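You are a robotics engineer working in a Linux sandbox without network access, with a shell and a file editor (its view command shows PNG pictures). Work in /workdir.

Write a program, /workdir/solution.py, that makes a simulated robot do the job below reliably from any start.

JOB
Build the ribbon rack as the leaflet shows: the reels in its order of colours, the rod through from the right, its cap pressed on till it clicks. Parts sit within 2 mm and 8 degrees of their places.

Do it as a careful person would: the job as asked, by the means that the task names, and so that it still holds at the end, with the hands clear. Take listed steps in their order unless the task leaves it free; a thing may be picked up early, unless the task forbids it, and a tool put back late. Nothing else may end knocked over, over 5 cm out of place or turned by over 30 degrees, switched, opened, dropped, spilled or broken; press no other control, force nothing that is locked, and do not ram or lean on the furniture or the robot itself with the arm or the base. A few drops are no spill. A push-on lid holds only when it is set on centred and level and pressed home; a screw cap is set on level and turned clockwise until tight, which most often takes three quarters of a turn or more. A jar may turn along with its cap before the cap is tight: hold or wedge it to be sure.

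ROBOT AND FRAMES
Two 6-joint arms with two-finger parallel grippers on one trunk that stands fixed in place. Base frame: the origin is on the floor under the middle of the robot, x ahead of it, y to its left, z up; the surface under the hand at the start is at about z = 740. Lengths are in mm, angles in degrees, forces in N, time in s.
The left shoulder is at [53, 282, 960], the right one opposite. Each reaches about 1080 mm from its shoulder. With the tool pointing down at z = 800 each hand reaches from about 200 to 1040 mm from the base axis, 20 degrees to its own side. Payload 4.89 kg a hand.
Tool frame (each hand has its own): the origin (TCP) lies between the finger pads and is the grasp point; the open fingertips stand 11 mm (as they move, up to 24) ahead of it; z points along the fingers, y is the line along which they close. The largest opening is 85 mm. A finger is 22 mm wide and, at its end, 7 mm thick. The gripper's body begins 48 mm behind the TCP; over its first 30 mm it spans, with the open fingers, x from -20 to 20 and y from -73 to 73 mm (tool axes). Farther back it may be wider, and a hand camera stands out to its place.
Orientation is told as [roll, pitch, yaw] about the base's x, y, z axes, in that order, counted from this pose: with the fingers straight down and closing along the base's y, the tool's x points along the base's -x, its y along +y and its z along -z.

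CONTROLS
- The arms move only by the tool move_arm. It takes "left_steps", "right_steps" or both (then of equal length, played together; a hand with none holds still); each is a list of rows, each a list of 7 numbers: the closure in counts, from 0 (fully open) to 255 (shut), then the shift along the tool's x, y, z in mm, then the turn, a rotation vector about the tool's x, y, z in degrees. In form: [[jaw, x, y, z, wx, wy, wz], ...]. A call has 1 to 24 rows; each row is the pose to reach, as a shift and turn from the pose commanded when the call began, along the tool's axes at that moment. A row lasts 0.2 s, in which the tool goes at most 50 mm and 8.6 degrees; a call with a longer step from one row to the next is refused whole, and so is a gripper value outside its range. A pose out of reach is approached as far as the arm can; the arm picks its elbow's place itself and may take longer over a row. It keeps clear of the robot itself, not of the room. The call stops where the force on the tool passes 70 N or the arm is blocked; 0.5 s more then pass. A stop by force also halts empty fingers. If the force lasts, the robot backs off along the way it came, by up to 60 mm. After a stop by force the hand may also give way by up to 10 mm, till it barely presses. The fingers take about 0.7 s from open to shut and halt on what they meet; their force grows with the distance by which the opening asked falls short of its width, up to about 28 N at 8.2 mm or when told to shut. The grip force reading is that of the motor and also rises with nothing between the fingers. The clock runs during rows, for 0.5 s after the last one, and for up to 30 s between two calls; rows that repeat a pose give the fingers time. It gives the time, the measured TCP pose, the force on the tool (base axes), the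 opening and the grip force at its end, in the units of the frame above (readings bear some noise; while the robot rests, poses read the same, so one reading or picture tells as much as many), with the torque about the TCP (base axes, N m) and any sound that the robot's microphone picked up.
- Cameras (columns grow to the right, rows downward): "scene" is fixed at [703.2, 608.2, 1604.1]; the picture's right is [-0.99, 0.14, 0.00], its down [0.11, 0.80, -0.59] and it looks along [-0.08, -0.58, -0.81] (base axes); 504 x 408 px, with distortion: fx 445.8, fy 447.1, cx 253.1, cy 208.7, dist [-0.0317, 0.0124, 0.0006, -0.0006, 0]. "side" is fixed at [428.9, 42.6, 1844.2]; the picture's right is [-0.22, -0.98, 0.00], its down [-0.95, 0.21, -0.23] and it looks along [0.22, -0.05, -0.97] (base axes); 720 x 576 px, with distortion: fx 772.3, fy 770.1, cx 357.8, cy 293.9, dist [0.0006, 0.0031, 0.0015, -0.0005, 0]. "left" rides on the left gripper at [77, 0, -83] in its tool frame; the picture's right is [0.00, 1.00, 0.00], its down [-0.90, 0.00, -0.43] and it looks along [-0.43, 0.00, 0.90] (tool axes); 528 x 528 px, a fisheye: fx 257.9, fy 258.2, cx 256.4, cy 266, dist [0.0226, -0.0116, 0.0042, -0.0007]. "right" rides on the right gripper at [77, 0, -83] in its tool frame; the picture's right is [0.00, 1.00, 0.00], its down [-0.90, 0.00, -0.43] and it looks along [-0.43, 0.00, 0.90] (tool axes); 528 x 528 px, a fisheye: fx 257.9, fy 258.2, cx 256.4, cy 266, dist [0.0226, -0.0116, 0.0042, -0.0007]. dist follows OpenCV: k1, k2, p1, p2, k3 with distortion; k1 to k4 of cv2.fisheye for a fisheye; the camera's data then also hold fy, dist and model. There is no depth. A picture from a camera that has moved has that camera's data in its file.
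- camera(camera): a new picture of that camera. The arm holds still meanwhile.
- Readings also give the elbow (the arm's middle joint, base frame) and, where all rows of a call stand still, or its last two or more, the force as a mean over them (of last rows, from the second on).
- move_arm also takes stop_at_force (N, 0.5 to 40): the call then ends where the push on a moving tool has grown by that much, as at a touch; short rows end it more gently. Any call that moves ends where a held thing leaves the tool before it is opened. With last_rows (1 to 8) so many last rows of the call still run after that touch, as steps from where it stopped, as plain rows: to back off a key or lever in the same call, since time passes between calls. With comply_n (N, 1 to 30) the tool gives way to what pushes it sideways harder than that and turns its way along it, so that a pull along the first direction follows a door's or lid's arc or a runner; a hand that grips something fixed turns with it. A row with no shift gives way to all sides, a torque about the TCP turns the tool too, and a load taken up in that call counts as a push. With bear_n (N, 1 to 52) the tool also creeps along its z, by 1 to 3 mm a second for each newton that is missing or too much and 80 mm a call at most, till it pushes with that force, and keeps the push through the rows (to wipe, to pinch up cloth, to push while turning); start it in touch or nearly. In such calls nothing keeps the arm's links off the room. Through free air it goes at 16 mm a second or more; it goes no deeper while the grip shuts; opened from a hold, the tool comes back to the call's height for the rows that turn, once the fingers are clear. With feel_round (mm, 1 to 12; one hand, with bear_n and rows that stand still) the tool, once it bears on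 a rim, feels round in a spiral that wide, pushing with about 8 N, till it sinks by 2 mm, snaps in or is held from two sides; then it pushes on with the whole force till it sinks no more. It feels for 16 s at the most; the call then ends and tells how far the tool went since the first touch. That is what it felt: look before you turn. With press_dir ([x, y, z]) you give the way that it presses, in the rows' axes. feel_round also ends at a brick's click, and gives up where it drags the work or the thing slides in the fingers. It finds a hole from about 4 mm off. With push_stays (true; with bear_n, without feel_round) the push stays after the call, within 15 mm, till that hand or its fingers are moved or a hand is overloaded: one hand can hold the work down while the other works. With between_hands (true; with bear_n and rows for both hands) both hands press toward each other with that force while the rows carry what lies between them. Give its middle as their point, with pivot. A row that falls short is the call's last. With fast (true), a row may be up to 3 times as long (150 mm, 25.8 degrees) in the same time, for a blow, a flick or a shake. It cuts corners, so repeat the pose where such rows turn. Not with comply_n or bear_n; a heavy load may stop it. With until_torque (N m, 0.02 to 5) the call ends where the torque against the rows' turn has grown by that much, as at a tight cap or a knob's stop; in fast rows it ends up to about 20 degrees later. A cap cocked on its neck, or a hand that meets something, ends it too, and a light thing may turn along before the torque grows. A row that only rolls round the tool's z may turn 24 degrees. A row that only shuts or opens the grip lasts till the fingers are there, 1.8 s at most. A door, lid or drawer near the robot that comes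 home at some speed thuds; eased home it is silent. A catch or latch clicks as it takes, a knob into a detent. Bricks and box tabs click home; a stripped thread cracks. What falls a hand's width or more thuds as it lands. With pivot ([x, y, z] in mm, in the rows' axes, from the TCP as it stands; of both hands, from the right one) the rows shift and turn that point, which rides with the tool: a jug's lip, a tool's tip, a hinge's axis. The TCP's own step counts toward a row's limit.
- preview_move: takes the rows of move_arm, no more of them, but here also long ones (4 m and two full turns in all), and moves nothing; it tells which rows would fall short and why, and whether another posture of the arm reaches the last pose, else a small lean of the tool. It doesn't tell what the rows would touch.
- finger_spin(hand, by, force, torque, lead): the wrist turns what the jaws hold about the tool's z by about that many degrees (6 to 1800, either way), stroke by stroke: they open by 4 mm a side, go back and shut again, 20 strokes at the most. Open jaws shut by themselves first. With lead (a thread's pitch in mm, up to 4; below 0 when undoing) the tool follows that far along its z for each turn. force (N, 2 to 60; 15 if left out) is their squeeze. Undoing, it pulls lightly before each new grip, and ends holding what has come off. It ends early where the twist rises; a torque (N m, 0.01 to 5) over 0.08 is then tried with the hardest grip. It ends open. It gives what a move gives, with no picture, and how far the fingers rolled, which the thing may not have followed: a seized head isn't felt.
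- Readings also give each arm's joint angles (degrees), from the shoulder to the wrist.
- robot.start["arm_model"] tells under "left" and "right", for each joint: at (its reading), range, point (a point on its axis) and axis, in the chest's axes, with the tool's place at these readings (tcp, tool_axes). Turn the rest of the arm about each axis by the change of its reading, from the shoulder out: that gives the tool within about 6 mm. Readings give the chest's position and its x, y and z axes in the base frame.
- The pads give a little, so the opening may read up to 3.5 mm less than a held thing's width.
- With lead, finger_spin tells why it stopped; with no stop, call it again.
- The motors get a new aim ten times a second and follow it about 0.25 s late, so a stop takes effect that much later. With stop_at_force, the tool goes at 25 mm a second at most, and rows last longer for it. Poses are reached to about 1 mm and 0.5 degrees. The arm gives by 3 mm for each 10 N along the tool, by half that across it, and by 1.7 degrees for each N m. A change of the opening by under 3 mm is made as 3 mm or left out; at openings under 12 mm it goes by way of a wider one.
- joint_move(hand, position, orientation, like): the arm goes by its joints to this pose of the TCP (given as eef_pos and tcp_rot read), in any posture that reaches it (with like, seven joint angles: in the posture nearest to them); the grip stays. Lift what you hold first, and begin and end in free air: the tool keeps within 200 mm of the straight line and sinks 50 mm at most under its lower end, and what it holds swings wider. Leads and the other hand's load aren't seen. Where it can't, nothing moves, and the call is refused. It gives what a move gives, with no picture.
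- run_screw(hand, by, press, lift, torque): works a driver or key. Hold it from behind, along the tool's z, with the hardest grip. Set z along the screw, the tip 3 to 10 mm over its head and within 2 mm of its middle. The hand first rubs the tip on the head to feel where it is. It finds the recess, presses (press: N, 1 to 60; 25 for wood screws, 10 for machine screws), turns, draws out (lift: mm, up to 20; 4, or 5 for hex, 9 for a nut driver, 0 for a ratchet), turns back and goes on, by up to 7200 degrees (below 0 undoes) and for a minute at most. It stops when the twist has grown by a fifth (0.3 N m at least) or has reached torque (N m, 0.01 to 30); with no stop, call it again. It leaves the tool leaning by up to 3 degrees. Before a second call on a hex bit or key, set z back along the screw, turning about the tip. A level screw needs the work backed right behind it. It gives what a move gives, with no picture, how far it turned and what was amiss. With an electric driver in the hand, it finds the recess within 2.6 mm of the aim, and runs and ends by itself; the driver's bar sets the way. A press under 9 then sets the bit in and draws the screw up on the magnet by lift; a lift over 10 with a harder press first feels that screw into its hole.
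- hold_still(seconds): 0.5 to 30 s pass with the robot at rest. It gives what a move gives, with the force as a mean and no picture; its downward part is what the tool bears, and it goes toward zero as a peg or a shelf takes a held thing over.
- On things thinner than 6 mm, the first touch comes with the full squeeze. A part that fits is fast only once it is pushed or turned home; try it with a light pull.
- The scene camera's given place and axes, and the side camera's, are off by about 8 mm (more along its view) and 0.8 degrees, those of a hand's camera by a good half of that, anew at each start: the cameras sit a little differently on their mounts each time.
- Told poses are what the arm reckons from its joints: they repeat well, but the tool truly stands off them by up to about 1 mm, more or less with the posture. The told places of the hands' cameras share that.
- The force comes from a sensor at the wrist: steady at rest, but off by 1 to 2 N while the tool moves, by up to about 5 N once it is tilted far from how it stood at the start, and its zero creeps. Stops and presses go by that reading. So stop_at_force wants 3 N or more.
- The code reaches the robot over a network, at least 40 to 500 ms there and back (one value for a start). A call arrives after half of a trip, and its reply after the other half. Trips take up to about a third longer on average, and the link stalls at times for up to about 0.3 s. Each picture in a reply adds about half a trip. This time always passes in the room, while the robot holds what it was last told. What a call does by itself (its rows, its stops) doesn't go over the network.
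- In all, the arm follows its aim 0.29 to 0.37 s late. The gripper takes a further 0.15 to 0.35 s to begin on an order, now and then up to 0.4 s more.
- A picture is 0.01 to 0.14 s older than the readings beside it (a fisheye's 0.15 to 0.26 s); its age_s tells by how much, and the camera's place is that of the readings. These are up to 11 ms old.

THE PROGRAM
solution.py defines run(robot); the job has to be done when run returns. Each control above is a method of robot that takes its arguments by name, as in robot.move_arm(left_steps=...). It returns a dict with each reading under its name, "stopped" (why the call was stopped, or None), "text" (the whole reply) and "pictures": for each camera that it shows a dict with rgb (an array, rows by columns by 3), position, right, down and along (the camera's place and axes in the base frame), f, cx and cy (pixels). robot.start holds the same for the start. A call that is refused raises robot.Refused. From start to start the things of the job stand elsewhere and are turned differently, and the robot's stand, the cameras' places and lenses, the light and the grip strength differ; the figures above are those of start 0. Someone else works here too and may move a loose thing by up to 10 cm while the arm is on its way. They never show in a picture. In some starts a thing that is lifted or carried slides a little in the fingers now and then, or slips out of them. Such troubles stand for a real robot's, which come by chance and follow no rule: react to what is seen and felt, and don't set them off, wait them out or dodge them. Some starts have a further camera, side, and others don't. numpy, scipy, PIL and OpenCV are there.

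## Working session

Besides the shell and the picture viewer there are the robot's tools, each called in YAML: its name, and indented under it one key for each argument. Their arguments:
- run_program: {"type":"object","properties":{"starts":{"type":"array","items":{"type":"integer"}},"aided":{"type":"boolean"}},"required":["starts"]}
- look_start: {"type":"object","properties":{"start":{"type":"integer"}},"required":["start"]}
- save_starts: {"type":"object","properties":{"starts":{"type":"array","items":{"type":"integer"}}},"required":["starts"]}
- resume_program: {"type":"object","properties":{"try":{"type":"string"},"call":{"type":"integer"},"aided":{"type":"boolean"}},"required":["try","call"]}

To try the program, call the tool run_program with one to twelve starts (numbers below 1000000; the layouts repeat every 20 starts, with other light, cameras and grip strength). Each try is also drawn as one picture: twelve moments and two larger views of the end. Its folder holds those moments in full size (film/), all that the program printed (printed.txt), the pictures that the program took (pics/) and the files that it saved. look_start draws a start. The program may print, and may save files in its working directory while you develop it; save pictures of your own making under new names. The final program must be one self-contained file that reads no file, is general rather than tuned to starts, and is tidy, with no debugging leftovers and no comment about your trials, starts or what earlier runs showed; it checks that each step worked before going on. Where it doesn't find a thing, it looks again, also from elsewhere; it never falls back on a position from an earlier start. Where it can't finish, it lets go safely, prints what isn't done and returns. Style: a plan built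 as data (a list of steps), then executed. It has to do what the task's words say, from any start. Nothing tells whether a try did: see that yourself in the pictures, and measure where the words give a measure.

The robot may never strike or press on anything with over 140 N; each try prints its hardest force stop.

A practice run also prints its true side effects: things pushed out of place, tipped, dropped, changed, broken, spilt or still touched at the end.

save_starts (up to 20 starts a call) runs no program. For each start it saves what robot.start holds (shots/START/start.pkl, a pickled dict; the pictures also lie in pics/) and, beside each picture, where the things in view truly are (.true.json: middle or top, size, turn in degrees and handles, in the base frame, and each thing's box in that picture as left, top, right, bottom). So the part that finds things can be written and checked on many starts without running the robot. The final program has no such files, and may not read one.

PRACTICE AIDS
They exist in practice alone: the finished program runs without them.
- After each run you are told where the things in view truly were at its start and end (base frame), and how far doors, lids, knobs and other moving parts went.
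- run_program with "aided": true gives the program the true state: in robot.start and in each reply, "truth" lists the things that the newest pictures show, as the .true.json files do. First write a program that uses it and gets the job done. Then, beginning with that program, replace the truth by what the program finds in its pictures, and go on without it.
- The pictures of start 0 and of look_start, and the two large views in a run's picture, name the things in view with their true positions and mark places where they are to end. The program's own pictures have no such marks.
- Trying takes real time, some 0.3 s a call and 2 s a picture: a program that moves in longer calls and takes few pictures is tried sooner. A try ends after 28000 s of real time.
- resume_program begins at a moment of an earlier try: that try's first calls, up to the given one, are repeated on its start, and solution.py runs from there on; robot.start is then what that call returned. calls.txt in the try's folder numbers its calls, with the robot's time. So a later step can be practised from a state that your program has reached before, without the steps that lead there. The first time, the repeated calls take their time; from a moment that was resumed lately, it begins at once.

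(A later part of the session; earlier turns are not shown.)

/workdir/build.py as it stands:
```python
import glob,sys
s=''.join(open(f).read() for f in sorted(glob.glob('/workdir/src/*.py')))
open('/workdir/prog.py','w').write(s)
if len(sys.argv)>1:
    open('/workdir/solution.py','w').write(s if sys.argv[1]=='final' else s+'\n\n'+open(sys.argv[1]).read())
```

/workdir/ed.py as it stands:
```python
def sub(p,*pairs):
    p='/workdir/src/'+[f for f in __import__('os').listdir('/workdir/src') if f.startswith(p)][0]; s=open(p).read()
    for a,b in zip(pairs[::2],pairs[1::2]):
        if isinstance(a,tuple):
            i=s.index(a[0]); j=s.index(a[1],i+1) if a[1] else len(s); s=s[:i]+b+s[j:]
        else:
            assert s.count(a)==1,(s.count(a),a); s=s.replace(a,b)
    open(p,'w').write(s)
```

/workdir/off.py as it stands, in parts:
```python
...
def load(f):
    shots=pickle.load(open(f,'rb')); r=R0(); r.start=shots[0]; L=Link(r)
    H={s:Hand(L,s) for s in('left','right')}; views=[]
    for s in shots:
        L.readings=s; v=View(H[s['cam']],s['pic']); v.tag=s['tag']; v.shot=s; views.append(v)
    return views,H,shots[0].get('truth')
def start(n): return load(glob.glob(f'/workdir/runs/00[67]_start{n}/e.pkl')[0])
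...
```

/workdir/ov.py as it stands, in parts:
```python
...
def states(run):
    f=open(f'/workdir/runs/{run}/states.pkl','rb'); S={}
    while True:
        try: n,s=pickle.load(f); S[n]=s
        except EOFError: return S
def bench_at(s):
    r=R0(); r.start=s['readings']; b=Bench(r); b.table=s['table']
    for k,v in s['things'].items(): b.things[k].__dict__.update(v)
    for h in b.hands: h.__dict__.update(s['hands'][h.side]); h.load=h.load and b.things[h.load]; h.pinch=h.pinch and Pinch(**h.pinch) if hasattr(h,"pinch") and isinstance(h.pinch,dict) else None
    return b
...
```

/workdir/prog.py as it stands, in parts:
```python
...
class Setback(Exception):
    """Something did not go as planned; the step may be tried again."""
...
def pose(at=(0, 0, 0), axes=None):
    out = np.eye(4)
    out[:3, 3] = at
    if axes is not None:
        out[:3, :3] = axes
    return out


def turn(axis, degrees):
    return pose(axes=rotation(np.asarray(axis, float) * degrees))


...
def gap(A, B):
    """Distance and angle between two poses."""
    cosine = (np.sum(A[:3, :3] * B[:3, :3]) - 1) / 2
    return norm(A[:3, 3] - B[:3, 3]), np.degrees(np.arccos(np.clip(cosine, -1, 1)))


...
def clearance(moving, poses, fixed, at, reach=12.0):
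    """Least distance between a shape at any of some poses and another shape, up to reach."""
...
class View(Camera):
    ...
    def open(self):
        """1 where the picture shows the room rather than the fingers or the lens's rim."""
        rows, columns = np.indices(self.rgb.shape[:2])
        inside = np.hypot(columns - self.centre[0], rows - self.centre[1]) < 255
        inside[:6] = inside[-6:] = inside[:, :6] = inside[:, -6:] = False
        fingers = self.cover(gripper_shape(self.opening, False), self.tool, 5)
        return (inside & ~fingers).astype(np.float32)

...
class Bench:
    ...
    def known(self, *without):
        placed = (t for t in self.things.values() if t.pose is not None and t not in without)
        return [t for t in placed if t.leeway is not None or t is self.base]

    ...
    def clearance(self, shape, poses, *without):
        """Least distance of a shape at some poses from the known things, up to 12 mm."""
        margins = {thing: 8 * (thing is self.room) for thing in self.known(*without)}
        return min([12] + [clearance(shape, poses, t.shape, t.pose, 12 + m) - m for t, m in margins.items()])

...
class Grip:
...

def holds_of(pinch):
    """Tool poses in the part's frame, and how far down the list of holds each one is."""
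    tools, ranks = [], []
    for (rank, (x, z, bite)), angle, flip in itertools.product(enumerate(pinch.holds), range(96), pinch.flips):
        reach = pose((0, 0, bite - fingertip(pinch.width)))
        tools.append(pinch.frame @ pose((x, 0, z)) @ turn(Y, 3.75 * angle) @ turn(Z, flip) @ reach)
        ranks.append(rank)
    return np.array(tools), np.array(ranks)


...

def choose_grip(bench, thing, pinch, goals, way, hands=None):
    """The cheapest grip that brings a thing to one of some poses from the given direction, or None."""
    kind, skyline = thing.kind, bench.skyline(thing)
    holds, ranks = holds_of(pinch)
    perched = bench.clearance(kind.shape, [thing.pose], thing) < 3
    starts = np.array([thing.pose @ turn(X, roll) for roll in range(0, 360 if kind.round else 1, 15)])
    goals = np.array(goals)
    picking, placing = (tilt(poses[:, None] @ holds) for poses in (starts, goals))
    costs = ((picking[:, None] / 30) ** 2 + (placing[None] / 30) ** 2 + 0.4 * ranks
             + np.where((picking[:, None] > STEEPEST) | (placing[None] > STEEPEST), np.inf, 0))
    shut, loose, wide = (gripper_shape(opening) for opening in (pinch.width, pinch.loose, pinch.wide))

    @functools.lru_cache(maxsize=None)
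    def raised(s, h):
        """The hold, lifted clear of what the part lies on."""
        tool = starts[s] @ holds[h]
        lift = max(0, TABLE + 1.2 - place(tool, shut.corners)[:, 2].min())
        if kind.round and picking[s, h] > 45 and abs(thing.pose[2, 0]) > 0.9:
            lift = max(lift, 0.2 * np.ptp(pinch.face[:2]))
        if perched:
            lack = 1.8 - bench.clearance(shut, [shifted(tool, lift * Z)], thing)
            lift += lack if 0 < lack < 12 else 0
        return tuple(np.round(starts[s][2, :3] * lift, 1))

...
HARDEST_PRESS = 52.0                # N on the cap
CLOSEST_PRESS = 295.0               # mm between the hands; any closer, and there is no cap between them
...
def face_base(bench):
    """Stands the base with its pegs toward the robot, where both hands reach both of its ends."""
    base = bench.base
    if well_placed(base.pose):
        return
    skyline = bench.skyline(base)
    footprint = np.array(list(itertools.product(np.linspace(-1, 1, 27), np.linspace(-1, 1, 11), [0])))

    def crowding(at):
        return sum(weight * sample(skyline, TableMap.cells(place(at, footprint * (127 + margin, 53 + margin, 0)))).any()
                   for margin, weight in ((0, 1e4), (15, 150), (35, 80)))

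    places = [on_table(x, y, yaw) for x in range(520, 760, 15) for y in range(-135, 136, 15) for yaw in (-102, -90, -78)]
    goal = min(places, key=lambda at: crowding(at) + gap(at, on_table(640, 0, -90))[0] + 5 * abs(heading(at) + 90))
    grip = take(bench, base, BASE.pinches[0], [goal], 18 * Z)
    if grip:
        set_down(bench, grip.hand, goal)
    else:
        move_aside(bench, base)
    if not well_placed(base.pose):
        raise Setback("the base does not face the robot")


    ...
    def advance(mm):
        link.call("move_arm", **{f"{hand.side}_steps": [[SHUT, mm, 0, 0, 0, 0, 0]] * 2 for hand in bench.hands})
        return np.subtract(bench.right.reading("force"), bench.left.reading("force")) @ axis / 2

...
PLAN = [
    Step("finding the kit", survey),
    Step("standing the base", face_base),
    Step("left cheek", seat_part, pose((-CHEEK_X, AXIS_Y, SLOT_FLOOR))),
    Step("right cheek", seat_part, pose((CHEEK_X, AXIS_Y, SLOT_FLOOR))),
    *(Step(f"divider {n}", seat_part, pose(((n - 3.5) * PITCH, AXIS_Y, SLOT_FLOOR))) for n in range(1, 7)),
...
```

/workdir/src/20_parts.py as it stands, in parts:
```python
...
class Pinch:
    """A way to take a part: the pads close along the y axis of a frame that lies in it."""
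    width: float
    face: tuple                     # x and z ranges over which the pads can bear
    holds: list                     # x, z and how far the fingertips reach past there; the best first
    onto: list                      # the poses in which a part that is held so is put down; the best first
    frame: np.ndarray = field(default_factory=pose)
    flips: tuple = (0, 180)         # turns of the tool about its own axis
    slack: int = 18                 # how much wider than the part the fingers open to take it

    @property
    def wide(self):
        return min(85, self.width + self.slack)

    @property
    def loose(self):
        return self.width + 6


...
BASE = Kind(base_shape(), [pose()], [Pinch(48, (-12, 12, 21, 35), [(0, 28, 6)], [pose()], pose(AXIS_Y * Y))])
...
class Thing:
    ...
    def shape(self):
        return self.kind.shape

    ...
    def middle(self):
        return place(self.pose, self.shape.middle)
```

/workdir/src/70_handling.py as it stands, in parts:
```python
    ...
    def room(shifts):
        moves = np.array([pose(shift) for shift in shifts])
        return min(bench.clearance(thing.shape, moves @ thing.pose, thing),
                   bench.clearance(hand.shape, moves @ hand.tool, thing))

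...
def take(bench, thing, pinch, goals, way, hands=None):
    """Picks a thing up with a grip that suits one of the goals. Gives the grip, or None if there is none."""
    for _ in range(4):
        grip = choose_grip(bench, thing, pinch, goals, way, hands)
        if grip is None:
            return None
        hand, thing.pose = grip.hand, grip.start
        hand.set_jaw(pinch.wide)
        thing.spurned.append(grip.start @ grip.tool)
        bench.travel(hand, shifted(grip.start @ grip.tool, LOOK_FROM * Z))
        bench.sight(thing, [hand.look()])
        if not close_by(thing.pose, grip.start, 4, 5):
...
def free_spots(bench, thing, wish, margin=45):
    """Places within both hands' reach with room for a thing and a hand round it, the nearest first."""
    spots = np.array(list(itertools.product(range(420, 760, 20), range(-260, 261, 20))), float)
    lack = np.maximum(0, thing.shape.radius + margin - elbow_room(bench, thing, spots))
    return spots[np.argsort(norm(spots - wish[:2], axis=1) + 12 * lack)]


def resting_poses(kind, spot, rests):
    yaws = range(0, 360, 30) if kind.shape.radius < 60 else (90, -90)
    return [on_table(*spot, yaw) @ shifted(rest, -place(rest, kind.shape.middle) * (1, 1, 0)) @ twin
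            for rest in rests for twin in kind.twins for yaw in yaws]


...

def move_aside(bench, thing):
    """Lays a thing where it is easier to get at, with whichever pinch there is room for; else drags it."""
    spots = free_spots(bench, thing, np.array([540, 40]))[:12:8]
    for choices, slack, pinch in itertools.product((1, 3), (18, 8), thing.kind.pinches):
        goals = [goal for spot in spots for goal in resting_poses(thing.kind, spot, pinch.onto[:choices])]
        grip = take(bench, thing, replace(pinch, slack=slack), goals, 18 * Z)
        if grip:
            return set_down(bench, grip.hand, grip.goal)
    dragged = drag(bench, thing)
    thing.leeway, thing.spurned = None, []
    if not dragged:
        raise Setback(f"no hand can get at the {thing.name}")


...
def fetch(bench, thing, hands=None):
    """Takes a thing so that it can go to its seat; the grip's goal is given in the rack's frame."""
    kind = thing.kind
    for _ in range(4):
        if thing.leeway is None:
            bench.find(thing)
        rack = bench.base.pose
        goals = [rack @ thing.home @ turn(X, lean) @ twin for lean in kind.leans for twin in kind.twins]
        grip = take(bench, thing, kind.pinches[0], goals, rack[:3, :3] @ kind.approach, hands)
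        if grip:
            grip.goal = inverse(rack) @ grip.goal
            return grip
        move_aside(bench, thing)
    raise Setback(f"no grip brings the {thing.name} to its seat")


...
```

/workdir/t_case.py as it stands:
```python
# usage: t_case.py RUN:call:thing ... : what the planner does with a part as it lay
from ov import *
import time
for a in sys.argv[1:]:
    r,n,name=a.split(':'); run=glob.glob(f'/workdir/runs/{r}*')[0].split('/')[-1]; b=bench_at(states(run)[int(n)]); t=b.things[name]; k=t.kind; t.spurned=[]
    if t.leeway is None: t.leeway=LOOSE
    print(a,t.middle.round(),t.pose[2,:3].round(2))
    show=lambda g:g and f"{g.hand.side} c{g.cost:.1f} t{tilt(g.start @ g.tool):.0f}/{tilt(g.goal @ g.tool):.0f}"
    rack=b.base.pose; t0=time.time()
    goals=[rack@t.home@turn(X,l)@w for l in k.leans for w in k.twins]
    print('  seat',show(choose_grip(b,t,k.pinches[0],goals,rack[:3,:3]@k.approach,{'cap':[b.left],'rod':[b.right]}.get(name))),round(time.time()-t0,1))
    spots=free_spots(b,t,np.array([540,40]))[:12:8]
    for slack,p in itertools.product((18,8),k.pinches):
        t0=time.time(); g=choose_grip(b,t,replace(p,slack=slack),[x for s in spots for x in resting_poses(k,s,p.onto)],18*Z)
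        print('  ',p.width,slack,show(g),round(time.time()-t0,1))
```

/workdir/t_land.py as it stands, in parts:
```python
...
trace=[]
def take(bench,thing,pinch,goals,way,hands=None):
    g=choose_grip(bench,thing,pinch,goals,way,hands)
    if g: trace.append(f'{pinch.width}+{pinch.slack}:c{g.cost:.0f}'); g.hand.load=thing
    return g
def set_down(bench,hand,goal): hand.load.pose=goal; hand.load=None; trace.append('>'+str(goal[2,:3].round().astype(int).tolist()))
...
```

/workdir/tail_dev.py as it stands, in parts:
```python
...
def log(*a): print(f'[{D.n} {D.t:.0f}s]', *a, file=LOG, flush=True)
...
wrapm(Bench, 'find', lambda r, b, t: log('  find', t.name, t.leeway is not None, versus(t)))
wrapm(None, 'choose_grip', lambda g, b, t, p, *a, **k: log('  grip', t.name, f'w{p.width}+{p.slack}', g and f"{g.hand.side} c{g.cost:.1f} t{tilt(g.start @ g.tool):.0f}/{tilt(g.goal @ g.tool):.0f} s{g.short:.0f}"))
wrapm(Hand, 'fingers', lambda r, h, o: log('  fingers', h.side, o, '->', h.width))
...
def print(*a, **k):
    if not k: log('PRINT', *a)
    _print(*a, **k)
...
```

```bash
cd /workdir && export OMP_NUM_THREADS=1 OPENBLAS_NUM_THREADS=1; cat > e1.py <<'E'
from ed import sub
sub('60', '''def choose_grip(bench, thing, pinch, goals, way, hands=None):
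    """The cheapest grip that brings a thing to one of some poses from the given direction, or None."""
    kind, skyline = thing.kind, bench.skyline(thing)
    holds, ranks = holds_of(pinch)
    perched = bench.clearance(kind.shape, [thing.pose], thing) < 3
    starts = np.array([thing.pose @ turn(X, roll) for roll in range(0, 360 if kind.round else 1, 15)])
''', '''def choose_grip(bench, thing, start, pinch, goals, way, hands=None):
    """The cheapest grip that brings a thing from a pose to one of some goals along a last way, or None."""
    kind, skyline = thing.kind, bench.skyline(thing)
    holds, ranks = holds_of(pinch)
    perched = bench.clearance(kind.shape, [start], thing) < 3
    starts = np.array([start @ turn(X, roll) for roll in range(0, 360 if kind.round else 1, 15)])
''', 'abs(thing.pose[2, 0]) > 0.9', 'abs(start[2, 0]) > 0.9',
'def holds_of(pinch):', '@functools.lru_cache(maxsize=16)\ndef holds_of(pinch):')
sub('70', 'grip = choose_grip(bench, thing, pinch, goals, way, hands)', 'grip = choose_grip(bench, thing, thing.pose, pinch, goals, way, hands)',
('def move_aside(', '    dragged = drag'), '''def move_aside(bench, thing, handy):
    """Lays a thing in the open, if possible in a handy pose; where there is no room for any pinch, drags it."""
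    spots = free_spots(bench, thing, np.array([540, 40]))[:12:8]

    @functools.lru_cache(maxsize=None)
    def goals(pinch, picky):
        return [goal for spot in spots for goal in resting_poses(thing.kind, spot, pinch.onto) if not picky or handy(goal)]

    for picky, slack, pinch in itertools.product((True, False), (18, 8), thing.kind.pinches):
        grip = goals(pinch, picky) and take(bench, thing, replace(pinch, slack=slack), goals(pinch, picky), 18 * Z)
        if grip:
            return set_down(bench, grip.hand, grip.goal)
''',
'''        grip = take(bench, thing, kind.pinches[0], goals, rack[:3, :3] @ kind.approach, hands)
''', '''        errand = kind.pinches[0], goals, rack[:3, :3] @ kind.approach, hands
        grip = take(bench, thing, *errand)
''',
'''        move_aside(bench, thing)
    raise Setback(f"no grip''', '''        move_aside(bench, thing, lambda at: choose_grip(bench, thing, at, *errand))
    raise Setback(f"no grip''',
'range(0, 360, 30) if kind.shape.radius < 60', 'range(0, 360, 60) if kind.shape.radius < 60')
sub('80', '''    grip = take(bench, base, BASE.pinches[0], [goal], 18 * Z)
''', '''    errand = BASE.pinches[0], [goal], 18 * Z
    grip = take(bench, base, *errand)
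''', '''        move_aside(bench, base)
''', '''        move_aside(bench, base, lambda at: choose_grip(bench, base, at, *errand))
''')
sub('20', ' is put down; the best first', ' is put down')
s=open('tail_dev.py').read()
s=s.replace("lambda g, b, t, p, *a, **k: log('  grip'","lambda g, b, t, at, p, *a, **k: at is t.pose and log('  grip'")
open('tail_dev.py','w').write(s)
E
python3 e1.py && python3 build.py tail_dev.py; sed -i 's/g=choose_grip(bench,thing,pinch/g=choose_grip(bench,thing,thing.pose,pinch/' t_land.py; sed -i 's/choose_grip(b,t,/choose_grip(b,t,t.pose,/' t_case.py; grep -n choose_grip t_grip.py | head -3
cat > t_land1.py <<'E'
# usage: t_land1.py file.pkl... : replays saved landing cases
import sys; files=sys.argv[1:]; sys.argv=['',0,0]
exec(open('t_land.py').read())
for f in files:
    run,n,name,p=pickle.load(open(f,'rb')); b=bench_at((SS.get(run) or SS.setdefault(run,states(run)))[n]); T=t=b.things[name]; t.home=[q.seat for q in PLAN if q.title==name][0]; t.pose=p; trace.clear(); t0=time.time()
    try: fetch(b,t,{'cap':[b.left],'rod':[b.right]}.get(name)); res='ok'
    except Setback as e: res='FAIL '+str(e)
    print(f,name,trace,res,round(time.time()-t0),flush=True)
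E
(timeout 550 python3 t_land1.py v/land_1_{9,13,34,45}.pkl > v/l1.txt 2>&1 &  timeout 550 python3 t_land1.py v/land_1_{56,68}.pkl v/land_2_{11,26}.pkl > v/l2.txt 2>&1; wait); cut -c1-200 v/l1.txt v/l2.txt
```

```text
14:        t=time.time(); g=choose_grip(bench,thing,pinch,goals,way,hands); out.append(f"{thing.name[:3]}:{desc(g) if g else None}"+(f"({time.time()-t:.0f}s)" if time.time()-t>2 else '')); last['t']=thing; return g
done
v/land_1_9.pkl divider 2 ['66+18:c9', '>[-1, 0, 0]', '48+18:c9'] ok 33
v/land_1_13.pkl cap ['22+18:c9', '>[0, 0, 1]', '22+18:c1'] ok 78
v/land_1_34.pkl cap ['22+18:c6', '>[0, 0, 1]', '22+18:c2'] ok 106
v/land_1_45.pkl divider 5 ['66+18:c7', '>[1, 0, 0]', '48+18:c8'] ok 43
done
v/land_1_56.pkl ruler ['10+18:c3', '>[0, 1, 1]', '18+18:c5'] ok 123
v/land_1_68.pkl cap ['22+18:c6', '>[0, 0, 1]', '22+18:c1'] ok 81
v/land_2_11.pkl cap ['22+18:c5', '>[0, 0, 1]', '22+18:c2'] ok 106
v/land_2_26.pkl cap ['22+18:c5', '>[0, 0, 1]', '22+18:c2'] ok 79
```

```bash
cd /workdir && export OMP_NUM_THREADS=1 OPENBLAS_NUM_THREADS=1; sed -i 's/t=time.time(); g=choose_grip(bench,thing,pinch/t=time.time(); g=choose_grip(bench,thing,thing.pose,pinch/' t_grip.py; cat > t_z.py <<'E'
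from ov import *
run,n,name,p=pickle.load(open('v/land_1_59.pkl','rb')); b=bench_at(states(run)[n]); t=b.things[name]; t.pose=p
print(t.middle,p[:3,3],[(o.name,o.middle.round(),round(clearance(t.shape,[p],o.shape,o.pose,60),1)) for o in b.known(t) if clearance(t.shape,[p],o.shape,o.pose,60)<60],b.room.pose[:3,3])
E
python3 t_z.py; (timeout 560 python3 t_land.py 3 40 > v/l1.txt 2>&1 &  timeout 560 python3 t_land.py 4 40 > v/l2.txt 2>&1; wait); cut -c1-200 v/l1.txt v/l2.txt
```

```text
[816.4   48.21 747.71] [819.39 -69.71 751.  ] [('leaflet', array([1030.,    2., 1190.]), np.float64(3.6)), ('base', array([686.,   1., 758.]), np.float64(45.3)), ('stand', array([792.,  61., 751.]), np.float64(2.5))] [830.   2. 740.]
016_start97 divider 5 rest 0 [794. -23.] 50 ['drag', '48+8:c4', '>[1, 0, 0]', '48+18:c8'] ok 126
```

```bash
cd /workdir && export OMP_NUM_THREADS=1 OPENBLAS_NUM_THREADS=1; python3 -m cProfile -o v/prof t_land1.py v/land_1_34.pkl v/land_1_9.pkl | tail -2; python3 -c "
import pstats; pstats.Stats('v/prof').sort_stats('cumtime').print_stats('prog.py',22)" | tail -26 | cut -c1-130
```

```text
v/land_1_34.pkl cap ['22+18:c6', '>[0, 0, 1]', '22+18:c2'] ok 121
v/land_1_9.pkl divider 2 ['66+18:c9', '>[-1, 0, 0]', '48+18:c9'] ok 52

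   ncalls  tottime  percall  cumtime  percall filename:lineno(function)
        2    0.000    0.000  173.150   86.575 /workdir/prog.py:1696(fetch)
      115    0.771    0.007  173.096    1.505 /workdir/prog.py:1429(choose_grip)
        2    0.000    0.000  164.342   82.171 /workdir/prog.py:1665(move_aside)
        3    0.001    0.000  157.198   52.399 /workdir/prog.py:1669(goals)
      108    0.029    0.000  157.193    1.455 /workdir/prog.py:1709(<lambda>)
  1445291   60.933    0.000  103.523    0.000 /workdir/prog.py:220(clearance)
    67917    1.293    0.000  100.464    0.001 /workdir/prog.py:1198(clearance)
    56849    0.352    0.000   59.486    0.001 /workdir/prog.py:1485(arm_cost)
    37010    0.396    0.000   57.572    0.002 /workdir/prog.py:1460(pick_cost)
    32259    0.046    0.000   45.208    0.001 /workdir/prog.py:1501(<lambda>)
     8449    0.142    0.000   45.162    0.005 /workdir/prog.py:1468(place_cost)
   214192    7.087    0.000   42.559    0.000 /workdir/prog.py:1052(posture)
   170547    0.137    0.000   39.843    0.000 /workdir/prog.py:1489(<genexpr>)
   113698    1.344    0.000   39.706    0.000 /workdir/prog.py:1188(arm_room)
    26231    0.148    0.000   38.884    0.001 /workdir/prog.py:1472(room_to_let_go)
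     9122    0.021    0.000   18.887    0.002 /workdir/prog.py:1480(<genexpr>)
   145047    0.114    0.000   18.615    0.000 /workdir/prog.py:1491(<genexpr>)
   214192    2.222    0.000   13.006    0.000 /workdir/prog.py:998(wrist_axes)
  1555946    4.972    0.000    9.570    0.000 /workdir/prog.py:56(inverse)
    72871    0.071    0.000    7.062    0.000 /workdir/prog.py:1500(<lambda>)
     9517    0.042    0.000    6.991    0.001 /workdir/prog.py:1453(contact_cost)
   101138    0.640    0.000    6.480    0.000 /workdir/prog.py:522(sample)
```

```bash
cd /workdir && export OMP_NUM_THREADS=1 OPENBLAS_NUM_THREADS=1; (V=-v timeout 1500 python3 t_land.py 3 60 > v/l1.txt 2>&1 &  V=-v timeout 1500 python3 t_land.py 4 60 > v/l2.txt 2>&1; wait); wc -l v/l1.txt v/l2.txt; grep -h -A1 -E "FAIL|Error" v/l1.txt v/l2.txt | cut -c1-200; grep -h drag v/l1.txt v/l2.txt | cut -c1-200
```

```text
Still running in the background as job /tmp/bash_jobs.1000/2c19bf481376 (pid 24257).
```

```bash
cat /tmp/bash_jobs.1000/2c19bf481376/stdout; cd /workdir; cat v/l1.txt v/l2.txt | awk '{print $NF, $0}' | sort -n | tail -8 | cut -c1-170
```

```text
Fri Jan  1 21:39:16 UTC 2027
  59 v/l1.txt
  61 v/l2.txt
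 120 total
019_start115 rod rest 1 [ 688. -108.] 78 ['drag', '8+18:c2'] ok 189
016_start97 divider 5 rest 0 [794. -23.] 50 ['drag', '48+8:c4', '>[1, 0, 0]', '48+18:c8'] ok 118
016_start90 rod rest 1 [644.  12.] 80 ['drag', '8+18:c3'] ok 150
88 016_start90 cap rest 2 [471.   9.] -119 ['22+18:c5', '>[0, 0, 1]', '22+18:c2'] ok 88
90 019_start115 cap rest 2 [ 366. -257.] 138 ['22+18:c5', '>[0, 0, 1]', '22+18:c1'] ok 90
118 016_start97 divider 5 rest 0 [794. -23.] 50 ['drag', '48+8:c4', '>[1, 0, 0]', '48+18:c8'] ok 118
131 019_start117 ruler rest 1 [459. -74.] 88 ['10+18:c3', '>[0, 1, 1]', '18+18:c5'] ok 131
131 019_start119 ruler rest 1 [518.  74.] 168 ['10+18:c3', '>[0, 1, 1]', '18+18:c5'] ok 131
132 016_start90 ruler rest 1 [521. 104.] -133 ['10+18:c3', '>[0, 1, 1]', '18+18:c5'] ok 132
150 016_start90 rod rest 1 [644.  12.] 80 ['drag', '8+18:c3'] ok 150
189 019_start115 rod rest 1 [ 688. -108.] 78 ['drag', '8+18:c2'] ok 189
```

resume_program:
  try: "019_start116"
  call: 163
  aided: true

```text
start 116: the program ran to its end; ended at 557 s after 59 calls; force stops 0; side effects: none; picture: runs/022_start116/film.png
truly, at the start (base frame, mm): rack base middle [716.0, 22.0, 758.0], turned -91.0 degrees; end cheek middle [628.0, 320.0, 784.0], turned -65.0 degrees; divider middle [527.0, 324.0, 778.0], turned -65.0 degrees; divider middle [546.0, 282.0, 778.0], turned -65.0 degrees; divider middle [585.0, 199.0, 778.0], turned -65.0 degrees; divider middle [609.0, 362.0, 778.0], turned -65.0 degrees; divider middle [647.0, 278.0, 778.0], turned -65.0 degrees; divider middle [667.0, 237.0, 778.0], turned -65.0 degrees; end cheek middle [566.0, 240.0, 784.0], turned -65.0 degrees; ribbon reel middle [800.0, -356.0, 751.0], turned 28.0 degrees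; ribbon reel middle [792.0, -205.0, 751.0], turned -11.0 degrees; ribbon reel middle [563.0, -418.0, 751.0], turned -164.0 degrees; ribbon reel middle [678.0, -254.0, 751.0], turned 82.0 degrees; ribbon reel middle [758.0, -468.0, 751.0], turned 107.0 degrees; ribbon reel middle [961.0, -281.0, 751.0], turned -89.0 degrees; ribbon reel middle [551.0, -160.0, 751.0], turned -174.0 degrees
truly, at the end (base frame, mm): rack base middle [715.0, 23.0, 758.0], turned -91.0 degrees; end cheek middle [727.0, -90.0, 787.0], turned -91.0 degrees; divider middle [728.0, -25.0, 781.0], turned -90.0 degrees; divider middle [728.0, 7.0, 781.0], turned -91.0 degrees; divider middle [729.0, 102.0, 781.0], turned -91.0 degrees; divider middle [727.0, -56.0, 781.0], turned -91.0 degrees; divider middle [728.0, 39.0, 781.0], turned -90.0 degrees; divider middle [728.0, 71.0, 781.0], turned -91.0 degrees; end cheek middle [729.0, 136.0, 787.0], turned -90.0 degrees; ribbon reel middle [800.0, -356.0, 751.0], turned 28.0 degrees; ribbon reel middle [792.0, -205.0, 751.0], turned -11.0 degrees; ribbon reel middle [563.0, -418.0, 751.0], turned -164.0 degrees; ribbon reel middle [678.0, -254.0, 751.0], turned 82.0 degrees; ribbon reel middle [758.0, -468.0, 751.0], turned 107.0 degrees; ribbon reel middle [961.0, -281.0, 751.0], turned -89.0 degrees; ribbon reel middle [551.0, -160.0, 751.0], turned -174.0 degrees
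the rack is built
```

resume_program:
  try: "019_start114"
  call: 415
  aided: true

```text
start 114: the program ran to its end; ended at 1439 s after 116 calls; force stops 0; side effects: none; picture: runs/023_start114/film.png
truly, at the start (base frame, mm): rack base middle [614.0, -79.0, 758.0], turned 179.0 degrees; end cheek middle [662.0, 245.0, 784.0], turned -63.0 degrees; divider middle [561.0, 245.0, 778.0], turned -63.0 degrees; divider middle [581.0, 204.0, 778.0], turned -63.0 degrees; divider middle [622.0, 122.0, 778.0], turned -63.0 degrees; divider middle [641.0, 286.0, 778.0], turned -63.0 degrees; divider middle [682.0, 204.0, 778.0], turned -63.0 degrees; divider middle [703.0, 162.0, 778.0], turned -63.0 degrees; end cheek middle [602.0, 163.0, 784.0], turned -63.0 degrees; ribbon reel middle [712.0, -441.0, 751.0], turned 158.0 degrees; ribbon reel middle [818.0, -279.0, 751.0], turned -157.0 degrees; ribbon reel middle [593.0, -592.0, 751.0], turned 78.0 degrees; ribbon reel middle [650.0, -216.0, 751.0], turned 145.0 degrees; ribbon reel middle [824.0, -580.0, 751.0], turned 143.0 degrees; ribbon reel middle [852.0, -370.0, 751.0], turned -63.0 degrees; ribbon reel middle [476.0, -316.0, 751.0], turned -9.0 degrees
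truly, at the end (base frame, mm): rack base middle [685.0, -46.0, 758.0], turned -89.0 degrees; end cheek middle [699.0, -159.0, 787.0], turned -89.0 degrees; divider middle [698.0, -93.0, 781.0], turned -89.0 degrees; divider middle [698.0, -61.0, 781.0], turned -89.0 degrees; divider middle [696.0, 33.0, 781.0], turned -89.0 degrees; divider middle [699.0, -125.0, 781.0], turned -89.0 degrees; divider middle [697.0, -30.0, 781.0], turned -89.0 degrees; divider middle [697.0, 2.0, 781.0], turned -89.0 degrees; end cheek middle [696.0, 67.0, 787.0], turned -89.0 degrees; ribbon reel middle [697.0, 49.0, 790.0], turned -179.0 degrees; ribbon reel middle [697.0, 18.0, 789.0], turned 1.0 degrees; ribbon reel middle [697.0, -13.0, 789.0], turned 1.0 degrees; ribbon reel middle [698.0, -45.0, 790.0], turned 1.0 degrees; ribbon reel middle [698.0, -78.0, 790.0], turned -179.0 degrees; ribbon reel middle [698.0, -109.0, 789.0], turned 1.0 degrees; ribbon reel middle [699.0, -140.0, 790.0], turned 1.0 degrees
the rack is built
```

```bash
cd /workdir && export OMP_NUM_THREADS=1 OPENBLAS_NUM_THREADS=1; grep -v "sight base" runs/023_start114/log.txt | cut -c1-150 | grep -vE "in_rack .* reel" | awk '/!  \[\]/{n++; if(n%6) next} 1' | head -48; cat ends.py | head -20; python3 ends.py 023; python3 ends.py 019
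```

```text
[415 0s] STEP the check before the reels cpu 1
[419 1145s]   in_rack left cheek 2 q0.80 n82 [ 0.3 -0.2 -0.1]
[419 1145s]   in_rack divider 1 2 q0.99 n79 [ 0.4 -0.  -0. ]
[419 1145s]   in_rack divider 2 2 q0.96 n52 [0.  0.3 0.1]
[423 1154s]   in_rack divider 3 2 q1.00 n80 [ 0.3 -0.   0.1]
[423 1154s]   in_rack divider 4 2 q0.95 n76 [0.2 0.  0. ]
[428 1170s]   in_rack rod 2 q0.92 n34 [ 0.3 -0.  -0. ]
[428 1170s]   in_rack right cheek 2 q0.84 n86 [0.  0.1 0. ]
[428 1170s]   in_rack divider 5 2 q0.83 n68 [-0.1  0.1  0. ]
[428 1170s]   in_rack divider 6 2 q0.99 n80 [-0.5  0.2  0.1]
[428 1170s] STEP cap cpu 8
[430 1176s]   in_rack cap 1 q0.10 n2 [-5.8  0.  -0. ]
[430 1176s]   search cap 1 views rests 1.62[847. -56. 751.] 0.75[ 715. -114.  835.] 0.70[697.  80. 790.]
[430 1176s]   find cap True 
[430 1176s]   grip cap w22+18 left c2.6 t17/7 s0
[434 1195s]   sight cap m1.15 q0.64 n36 moved[-0.8 -1.  -0.1] 2.9deg cpu0.1 
[436 1199s]   sight cap m0.85 q0.52 n26 moved[-1.4 -1.   0.1] 2.0deg cpu0.1 
[437 1202s]   fingers left 0 -> 20.8
[442 1216s]   held cap m1.25 q0.93 n28 moved[ 1.2 -0.4 -0.7] 0.7deg cpu0.1  w 20.8
[447 1226s]   held cap m1.22 q0.93 n28 moved[ 0.1 -0.2 -0.3] 0.5deg cpu0.1  w 20.8
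[453 1241s]   fingers left 28 -> 27.9
[459 1252s]   in_rack cap 2 q0.96 n55 [-3.  -0.3 -0.1]
[461 1262s]   ! stopped in row 7 (left hand): the force on the tool changed by as much as w [] ('left', array([696.7, 108.3, 802.6]), array([0.6, 1.5,
[467 1270s]   !  [] ('left', array([696.2, 107.8, 802.4]), array([0.9, 5.4, 0.3])) ('right', array([ 698.3, -191.2,  802.3]), array([ 0. , -4.6, -0.1]
[470 1274s]   !  ['heard: snap'] ('left', array([697. , 107.7, 802.9]), array([ 0.9, 10.4,  1.7])) ('right', array([ 698.1, -190.3,  802.4]), array([ 
[479 1298s]   in_rack cap 2 q0.95 n52 [ 0.4 -0.3  0.1]
[479 1298s] STEP ruler cpu 17
[479 1298s]   grip ruler w18+18 right c2.6 t0/5 s5
[482 1313s]   sight ruler m2.35 q1.00 n144 moved[ 0.4 -0.1  0.2] 0.1deg cpu0.1 
[484 1317s]   sight ruler m2.22 q1.00 n124 moved[-0.2  0.   0.1] 0.0deg cpu0.2 
[485 1320s]   fingers right 0 -> 18.1
[487 1323s]   held ruler m1.62 q1.00 n115 moved[-0.   0.1 -2.4] 0.2deg cpu0.1  w 18.1
[489 1325s]   held ruler m1.62 q1.00 n115 moved[ 0.  -0.  -0.1] 0.1deg cpu0.1  w 18.1
[492 1332s]   fingers right 24 -> 23.5
[494 1334s]   in_rack ruler 1 q0.99 n143 [-0.1  0.8  0.3]
[494 1334s] STEP centring rod and reels cpu 22
[499 1349s]   in_rack cap 2 q0.80 n44 [ 0.4 -0.  -0.1]
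[502 1362s]   fingers left 51 -> 52.7
[504 1365s]   fingers left 64 -> 64.5
[509 1377s]   in_rack cap 2 q0.95 n52 [ 0.4 -0.2  0.1]
[521 1414s]   fingers right 51 -> 53.1
[523 1417s]   fingers right 64 -> 64.5
[531 1438s] PRINT the rack is built
[531 1438s] END cpu 28 rss 211
# usage: ends.py RUNPREFIX... : rod, cap, ruler offsets from the last rack views of each run
from ov import *
import re
for d in sorted(sum((glob.glob(f'/workdir/runs/{p}*') for p in sys.argv[1:]),[])):
    run=d.split('/')[-1]; L=open(d+'/log.txt').read()
    if 'STEP centring' not in L: continue
    S=states(run); first=int(re.findall(r'\[(\d+) \d+s\] STEP centring',L)[-1])
    cams=[n for n in (int(l.split()[0]) for l in open(d+'/calls.txt') if 'camera' in l) if n>first]
    out=run
    for name,ns in (('cap',cams[:2]),('rod',cams[-2:]),('ruler',cams[:2]),('left cheek',cams[:2]),('right cheek',cams[-2:])):
        b=bench_at(S[ns[-1]]); t=b.things[name]; vs=[view_at(run,n,S,b)[1] for n in ns]
        if t.home is None: t.home=[p.seat for p in PLAN if p.title==name][0]
        g=b.in_rack(t,vs); t.pose=g.pose; e,a=seat_error(b,t); out+=f' | {name} q{g.quality:.2f} {e.round(1)} {a:.0f}d'
    print(out.replace('  ',' '))
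023_start114 | cap q0.80 [ 0.4 -0. -0.1] 0d | rod q0.91 [ 0.3 -0. -0. ] 0d | ruler q0.97 [-0.3 0.5 0.3] 0d | left cheek q0.81 [ 0.3 -0.1 -0.1] 1d | right cheek q0.85 [0. 0.1 0.1] 0d
019_start115 | cap q0.87 [0.1 0.6 0.2] 0d | rod q0.95 [ 0.7 -0. -0. ] 0d | ruler q0.83 [0.3 0.3 0.2] 0d | left cheek q0.77 [0.3 0.3 0.1] 0d | right cheek q0.87 [-0.  0.1 -0.1] 0d
019_start117 | cap q0.86 [-1.7 0.6 0.3] 0d | rod q0.94 [ 0.9 0.1 -0. ] 0d | ruler q0.86 [-0.4 -0.1 0.3] 0d | left cheek q0.79 [0.4 0.2 0.1] 0d | right cheek q0.95 [0. 0.2 0.1] 0d
019_start119 | cap q0.76 [0.1 0.3 0.2] 0d | rod q0.95 [-0. -0. -0.] 0d | ruler q0.98 [-0.2 0.4 0.2] 0d | left cheek q0.89 [-0.3 0.1 0.1] 0d | right cheek q0.78 [-0.3 0.2 -0.3] 1d
```

View /workdir/runs/023_start114/film.png

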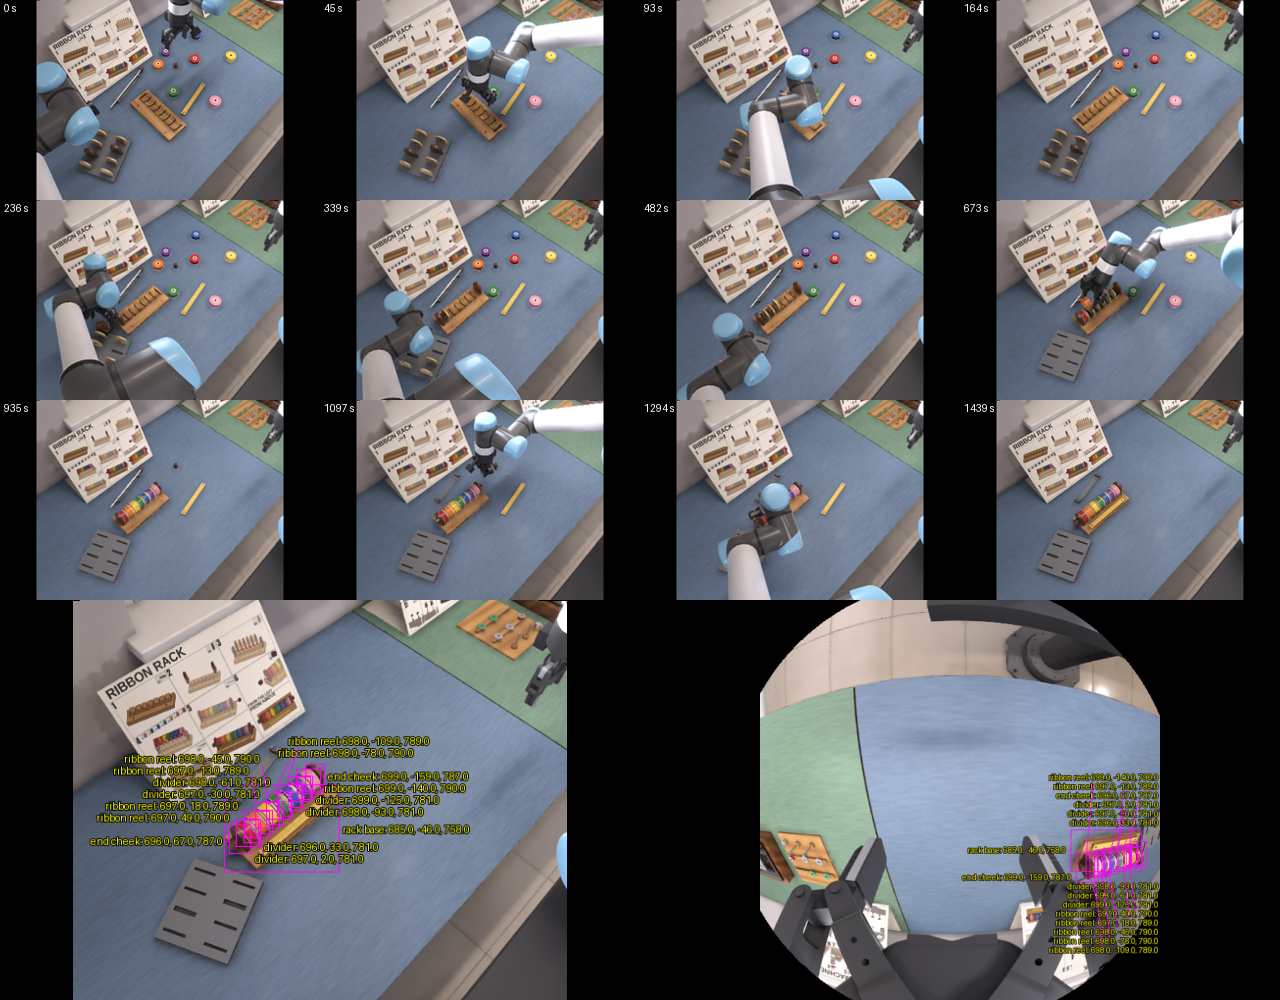

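```bash
cd /workdir && export OMP_NUM_THREADS=1 OPENBLAS_NUM_THREADS=1; awk '/STEP cap/{f=1} f' runs/019_start117/log.txt | grep -E "in_rack (cap|rod)|snap|fingers left|STEP" | cut -c1-170; grep -h "snap" runs/01[689]*/log.txt | sed -E 's/.*snap.\] \(.left., array\(\[([^]]*)\]\).*\(.right., array\(\[([^]]*)\]\).*/\1,\2/' | python3 -c "
import sys,numpy as np
print([round(float(np.linalg.norm(np.subtract(*np.array(eval(l)).reshape(2,3)))),1) for l in sys.stdin if 'snap' not in l])"; grep -h snap runs/01[689]*/log.txt | grep -v right | cut -c1-200
```

```text
[405 1091s] STEP cap cpu 165
[411 1115s]   fingers left 0 -> 21.6
[419 1141s]   fingers left 28 -> 28.0
[425 1154s]   in_rack cap 2 q0.95 n54 [-3.1  0.3  0.1]
[436 1176s]   !  ['heard: snap'] ('left', array([701.3,  17.3, 804. ]), array([-0.7,  8.4,  1.6])) ('right', array([ 705.2, -281.9,  802.6]), array([ 0.3, -9.4,  0.4]))
[444 1198s]   in_rack cap 2 q0.89 n50 [-1.6  0.6  0.1]
[444 1198s] STEP ruler cpu 174
[457 1239s] STEP ruler cpu 181
[463 1256s] STEP centring rod and reels cpu 183
[467 1265s]   in_rack cap 2 q0.86 n49 [-1.7  0.6  0.3]
[470 1277s]   fingers left 19 -> 21.6
[472 1281s]   fingers left 32 -> 31.6
[477 1293s]   in_rack cap 2 q0.85 n47 [-0.9  0.2  0.2]
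[480 1305s]   fingers left 51 -> 53.2
[482 1308s]   fingers left 64 -> 64.4
[487 1320s]   in_rack cap 2 q0.85 n47 [-0.7  0.3  0.3]
[505 1375s]   fingers left 51 -> 52.9
[507 1379s]   fingers left 64 -> 64.4
[298.0, 298.7, 297.8, 298.5, 297.9, 297.7, 297.8, 298.0, 297.5, 298.7, 299.1, 298.6, 299.1, 298.7, 299.2, 298.5]
```

```bash
cd /workdir && export OMP_NUM_THREADS=1 OPENBLAS_NUM_THREADS=1; cat > sq.py <<'E'
# usage: sq.py RUNPREFIX.. : hand distance / force during the squeeze
import sys,glob,re,numpy as np
for d in sorted(sum((glob.glob(f'/workdir/runs/{p}*') for p in sys.argv[1:]),[])):
    out=[]
    for l in open(d+'/log.txt'):
        A=re.findall(r'array\(\[([^]]*)\]\)',l)
        if len(A)==4:
            pl,fl,pr,fr=(np.array(eval(a)) for a in A); out.append(f"{np.linalg.norm(pl-pr):.1f}/{(fl[1]-fr[1])/2:.0f}"+'*'*('snap' in l))
    if out: print(d.split('/')[-1],' '.join(out[-10:]))
E
python3 sq.py 016 019 023
```

```text
016_start103 302.9/1 302.8/1 299.8/1 299.8/1 299.2/5 299.1/6 298.9/9 298.0/10* 313.4/-0
016_start90 304.9/0 302.6/1 300.3/1 300.2/1 300.0/4 299.8/7 299.7/7 299.5/10 298.7/11* 314.2/1
016_start91 302.3/0 302.3/0 299.7/0 299.7/0 299.3/4 299.1/5 298.9/7 298.8/10 297.8/10* 314.1/0
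016_start93 304.1/-1 302.5/-1 301.1/-0 300.0/0 299.7/3 299.6/5 299.4/7 299.4/9 298.5/11* 313.2/-1
016_start94 304.0/0 301.9/1 300.6/0 299.8/1 299.5/4 299.2/7 299.2/7 299.1/9 297.9/11* 313.4/0
016_start95 303.2/0 302.3/0 299.5/1 299.5/1 299.2/4 298.9/6 298.8/8 298.7/9 297.7/12* 313.3/0
016_start97 303.5/-0 301.8/-0 300.5/0 299.5/2 299.3/4 299.0/7 299.0/7 298.8/10 297.8/11* 313.6/0
016_start98 304.2/-0 301.5/0 301.0/0 300.0/2 299.6/4 299.4/6 299.0/9 299.0/9 298.0/11* 313.3/-0
019_start112 304.3/-0 302.4/0 301.6/0 300.5/0 300.3/3 300.0/6 299.9/8 299.9/8 299.1/10* 314.0/-0
019_start115 304.7/0 302.5/0 301.3/0 300.2/2 300.1/4 299.9/6 299.7/8 299.6/10 298.7/11* 313.8/-0
019_start117 304.8/-0 303.8/-0 301.7/-0 301.1/0 300.7/3 300.7/4 300.4/7 299.9/9 299.2/9* 314.7/-1
019_start119 303.6/-0 302.7/0 300.0/1 300.1/0 299.8/4 299.7/6 299.6/7 299.3/10 298.5/11* 313.9/-0
023_start114 302.3/0 302.3/1 299.4/0 299.4/0 299.2/4 299.0/5 298.9/7 298.8/9 298.0/10* 313.1/0
```

```bash
cd /workdir && export OMP_NUM_THREADS=1 OPENBLAS_NUM_THREADS=1; cat > e1.py <<'E'
from ed import sub
sub('80', ('    unloaded, gone = advance(-2), 0', '    advance(-gone - 5)'), '''    unloaded, gone, force = advance(-2), 0, 0
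    while force < (FIRM_PRESS if link.clicked else HARDEST_PRESS) and gone < 26:
        if gap(bench.left.tool, bench.right.tool)[0] < CLOSEST_PRESS:
            break
        gone += 0.8
        force = abs(advance(0.8) - unloaded)
''', '''HARDEST_PRESS = 52.0                # N on the cap
''', '''FIRM_PRESS, HARDEST_PRESS = 26.0, 52.0          # N on the cap once it has clicked, and before
''', 'CLOSEST_PRESS = 295.0 ', 'CLOSEST_PRESS = 292.0 ')
E
python3 e1.py && python3 build.py tail_dev.py; awk '/STEP cap/{f=1} f' runs/019_start117/log.txt | grep -E "fingers left 28|in_rack cap" | head -2; cat > cfg.json <<'E'
{"117":{"resume":{"try":"019_start117","call":421}}}
E
sed -n '420,424p' runs/019_start117/calls.txt | cut -c1-100
```

```text
[419 1141s]   fingers left 28 -> 28.0
[425 1154s]   in_rack cap 2 q0.95 n54 [-3.1  0.3  0.1]
420 1142.9 s move_arm
421 1143.2 s camera
422 1149.9 s move_arm
423 1150.2 s camera
424 1154.0 s move_arm
```

resume_program:
  try: "019_start117"
  call: 421
  aided: true

```text
start 117: the program ran to its end; ended at 1456 s after 119 calls; force stops 0; side effects: none; picture: runs/024_start117/film.png
truly, at the start (base frame, mm): rack base middle [691.0, -139.0, 758.0], turned -89.0 degrees; end cheek middle [816.0, 130.0, 784.0], turned -91.0 degrees; divider middle [727.0, 177.0, 778.0], turned -91.0 degrees; divider middle [726.0, 131.0, 778.0], turned -91.0 degrees; divider middle [725.0, 39.0, 778.0], turned -91.0 degrees; divider middle [817.0, 176.0, 778.0], turned -91.0 degrees; divider middle [816.0, 84.0, 778.0], turned -91.0 degrees; divider middle [815.0, 38.0, 778.0], turned -91.0 degrees; end cheek middle [726.0, 85.0, 784.0], turned -91.0 degrees; ribbon reel middle [708.0, -456.0, 751.0], turned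 111.0 degrees; ribbon reel middle [795.0, -317.0, 751.0], turned 98.0 degrees; ribbon reel middle [620.0, -576.0, 751.0], turned 107.0 degrees; ribbon reel middle [635.0, -346.0, 751.0], turned -1.0 degrees; ribbon reel middle [725.0, -568.0, 751.0], turned 58.0 degrees; ribbon reel middle [832.0, -460.0, 751.0], turned 51.0 degrees; ribbon reel middle [592.0, -456.0, 751.0], turned -3.0 degrees
truly, at the end (base frame, mm): rack base middle [690.0, -137.0, 758.0], turned -89.0 degrees; end cheek middle [706.0, -250.0, 787.0], turned -89.0 degrees; divider middle [705.0, -216.0, 781.0], turned -89.0 degrees; divider middle [704.0, -153.0, 781.0], turned -89.0 degrees; divider middle [703.0, -89.0, 781.0], turned -89.0 degrees; divider middle [705.0, -185.0, 781.0], turned -89.0 degrees; divider middle [703.0, -121.0, 781.0], turned -89.0 degrees; divider middle [702.0, -58.0, 781.0], turned 91.0 degrees; end cheek middle [702.0, -24.0, 787.0], turned 91.0 degrees; ribbon reel middle [702.0, -43.0, 790.0], turned 1.0 degrees; ribbon reel middle [702.0, -74.0, 789.0], turned 1.0 degrees; ribbon reel middle [703.0, -105.0, 790.0], turned 1.0 degrees; ribbon reel middle [703.0, -137.0, 789.0], turned 1.0 degrees; ribbon reel middle [704.0, -169.0, 789.0], turned 1.0 degrees; ribbon reel middle [705.0, -202.0, 790.0], turned -179.0 degrees; ribbon reel middle [705.0, -232.0, 789.0], turned 1.0 degrees
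the rack is built
```

```bash
cd /workdir && export OMP_NUM_THREADS=1 OPENBLAS_NUM_THREADS=1; sed -i 's/out\[-10:\]/out[-16:]/' sq.py; python3 sq.py 024; grep -E "in_rack (cap|rod)" runs/024*/log.txt; python3 ends.py 024
```

```text
024_start117 301.4/-0 300.6/3 300.6/2 300.5/4 300.3/7 300.1/9 300.0/10 299.2/11* 299.2/14 299.3/16 299.2/19 299.2/20 299.1/23 299.0/24 299.0/27 314.9/-0
[434 1182s]   in_rack rod 2 q0.94 n33 [-1.5  0.  -0. ]
[441 1204s]   in_rack cap 2 q0.93 n53 [-2.8  0.3  0.1]
[468 1258s]   in_rack cap 2 q0.80 n44 [-0.3  0.3  0.2]
[487 1310s]   in_rack cap 2 q0.82 n45 [-0.3  0.2  0.2]
024_start117 | cap q0.82 [-0.3 0.2 0.2] 0d | rod q0.92 [ 0.6 0. -0. ] 0d | ruler q0.88 [-0.5 0.6 0.3] 0d | left cheek q0.88 [-0.1 0.1 0.1] 0d | right cheek q0.92 [-0.1 0.3 0.1] 0d
```

```bash
cd /workdir && export OMP_NUM_THREADS=1 OPENBLAS_NUM_THREADS=1; cat > e1.py <<'E'
from ed import sub
sub('80', ('    unloaded, gone, force = advance(-2), 0, 0', '    advance(-gone - 5)'), '''    unloaded, gone = advance(-2), 0
    while not link.clicked and gone < 26 and gap(bench.left.tool, bench.right.tool)[0] > CLOSEST_PRESS:
        gone += 0.8
        if abs(advance(0.8) - unloaded) > HARDEST_PRESS:
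            break
''', '''FIRM_PRESS, HARDEST_PRESS = 26.0, 52.0          # N on the cap once it has clicked, and before
''', '''HARDEST_PRESS = 52.0                # N on the cap
''', 'CLOSEST_PRESS = 292.0 ', 'CLOSEST_PRESS = 294.0 ')
E
python3 e1.py && python3 build.py tail_dev.py; echo '{"drops":{"cheek":[1,18],"divider":[2,18],"reel":[2,26],"rod":[1,22],"cap":[1,45],"ruler":[1,18]}}' > cfg.json; df -h /workdir | tail -1
```

```text
/dev/vda        252G  4.9G   77G   6% /
```

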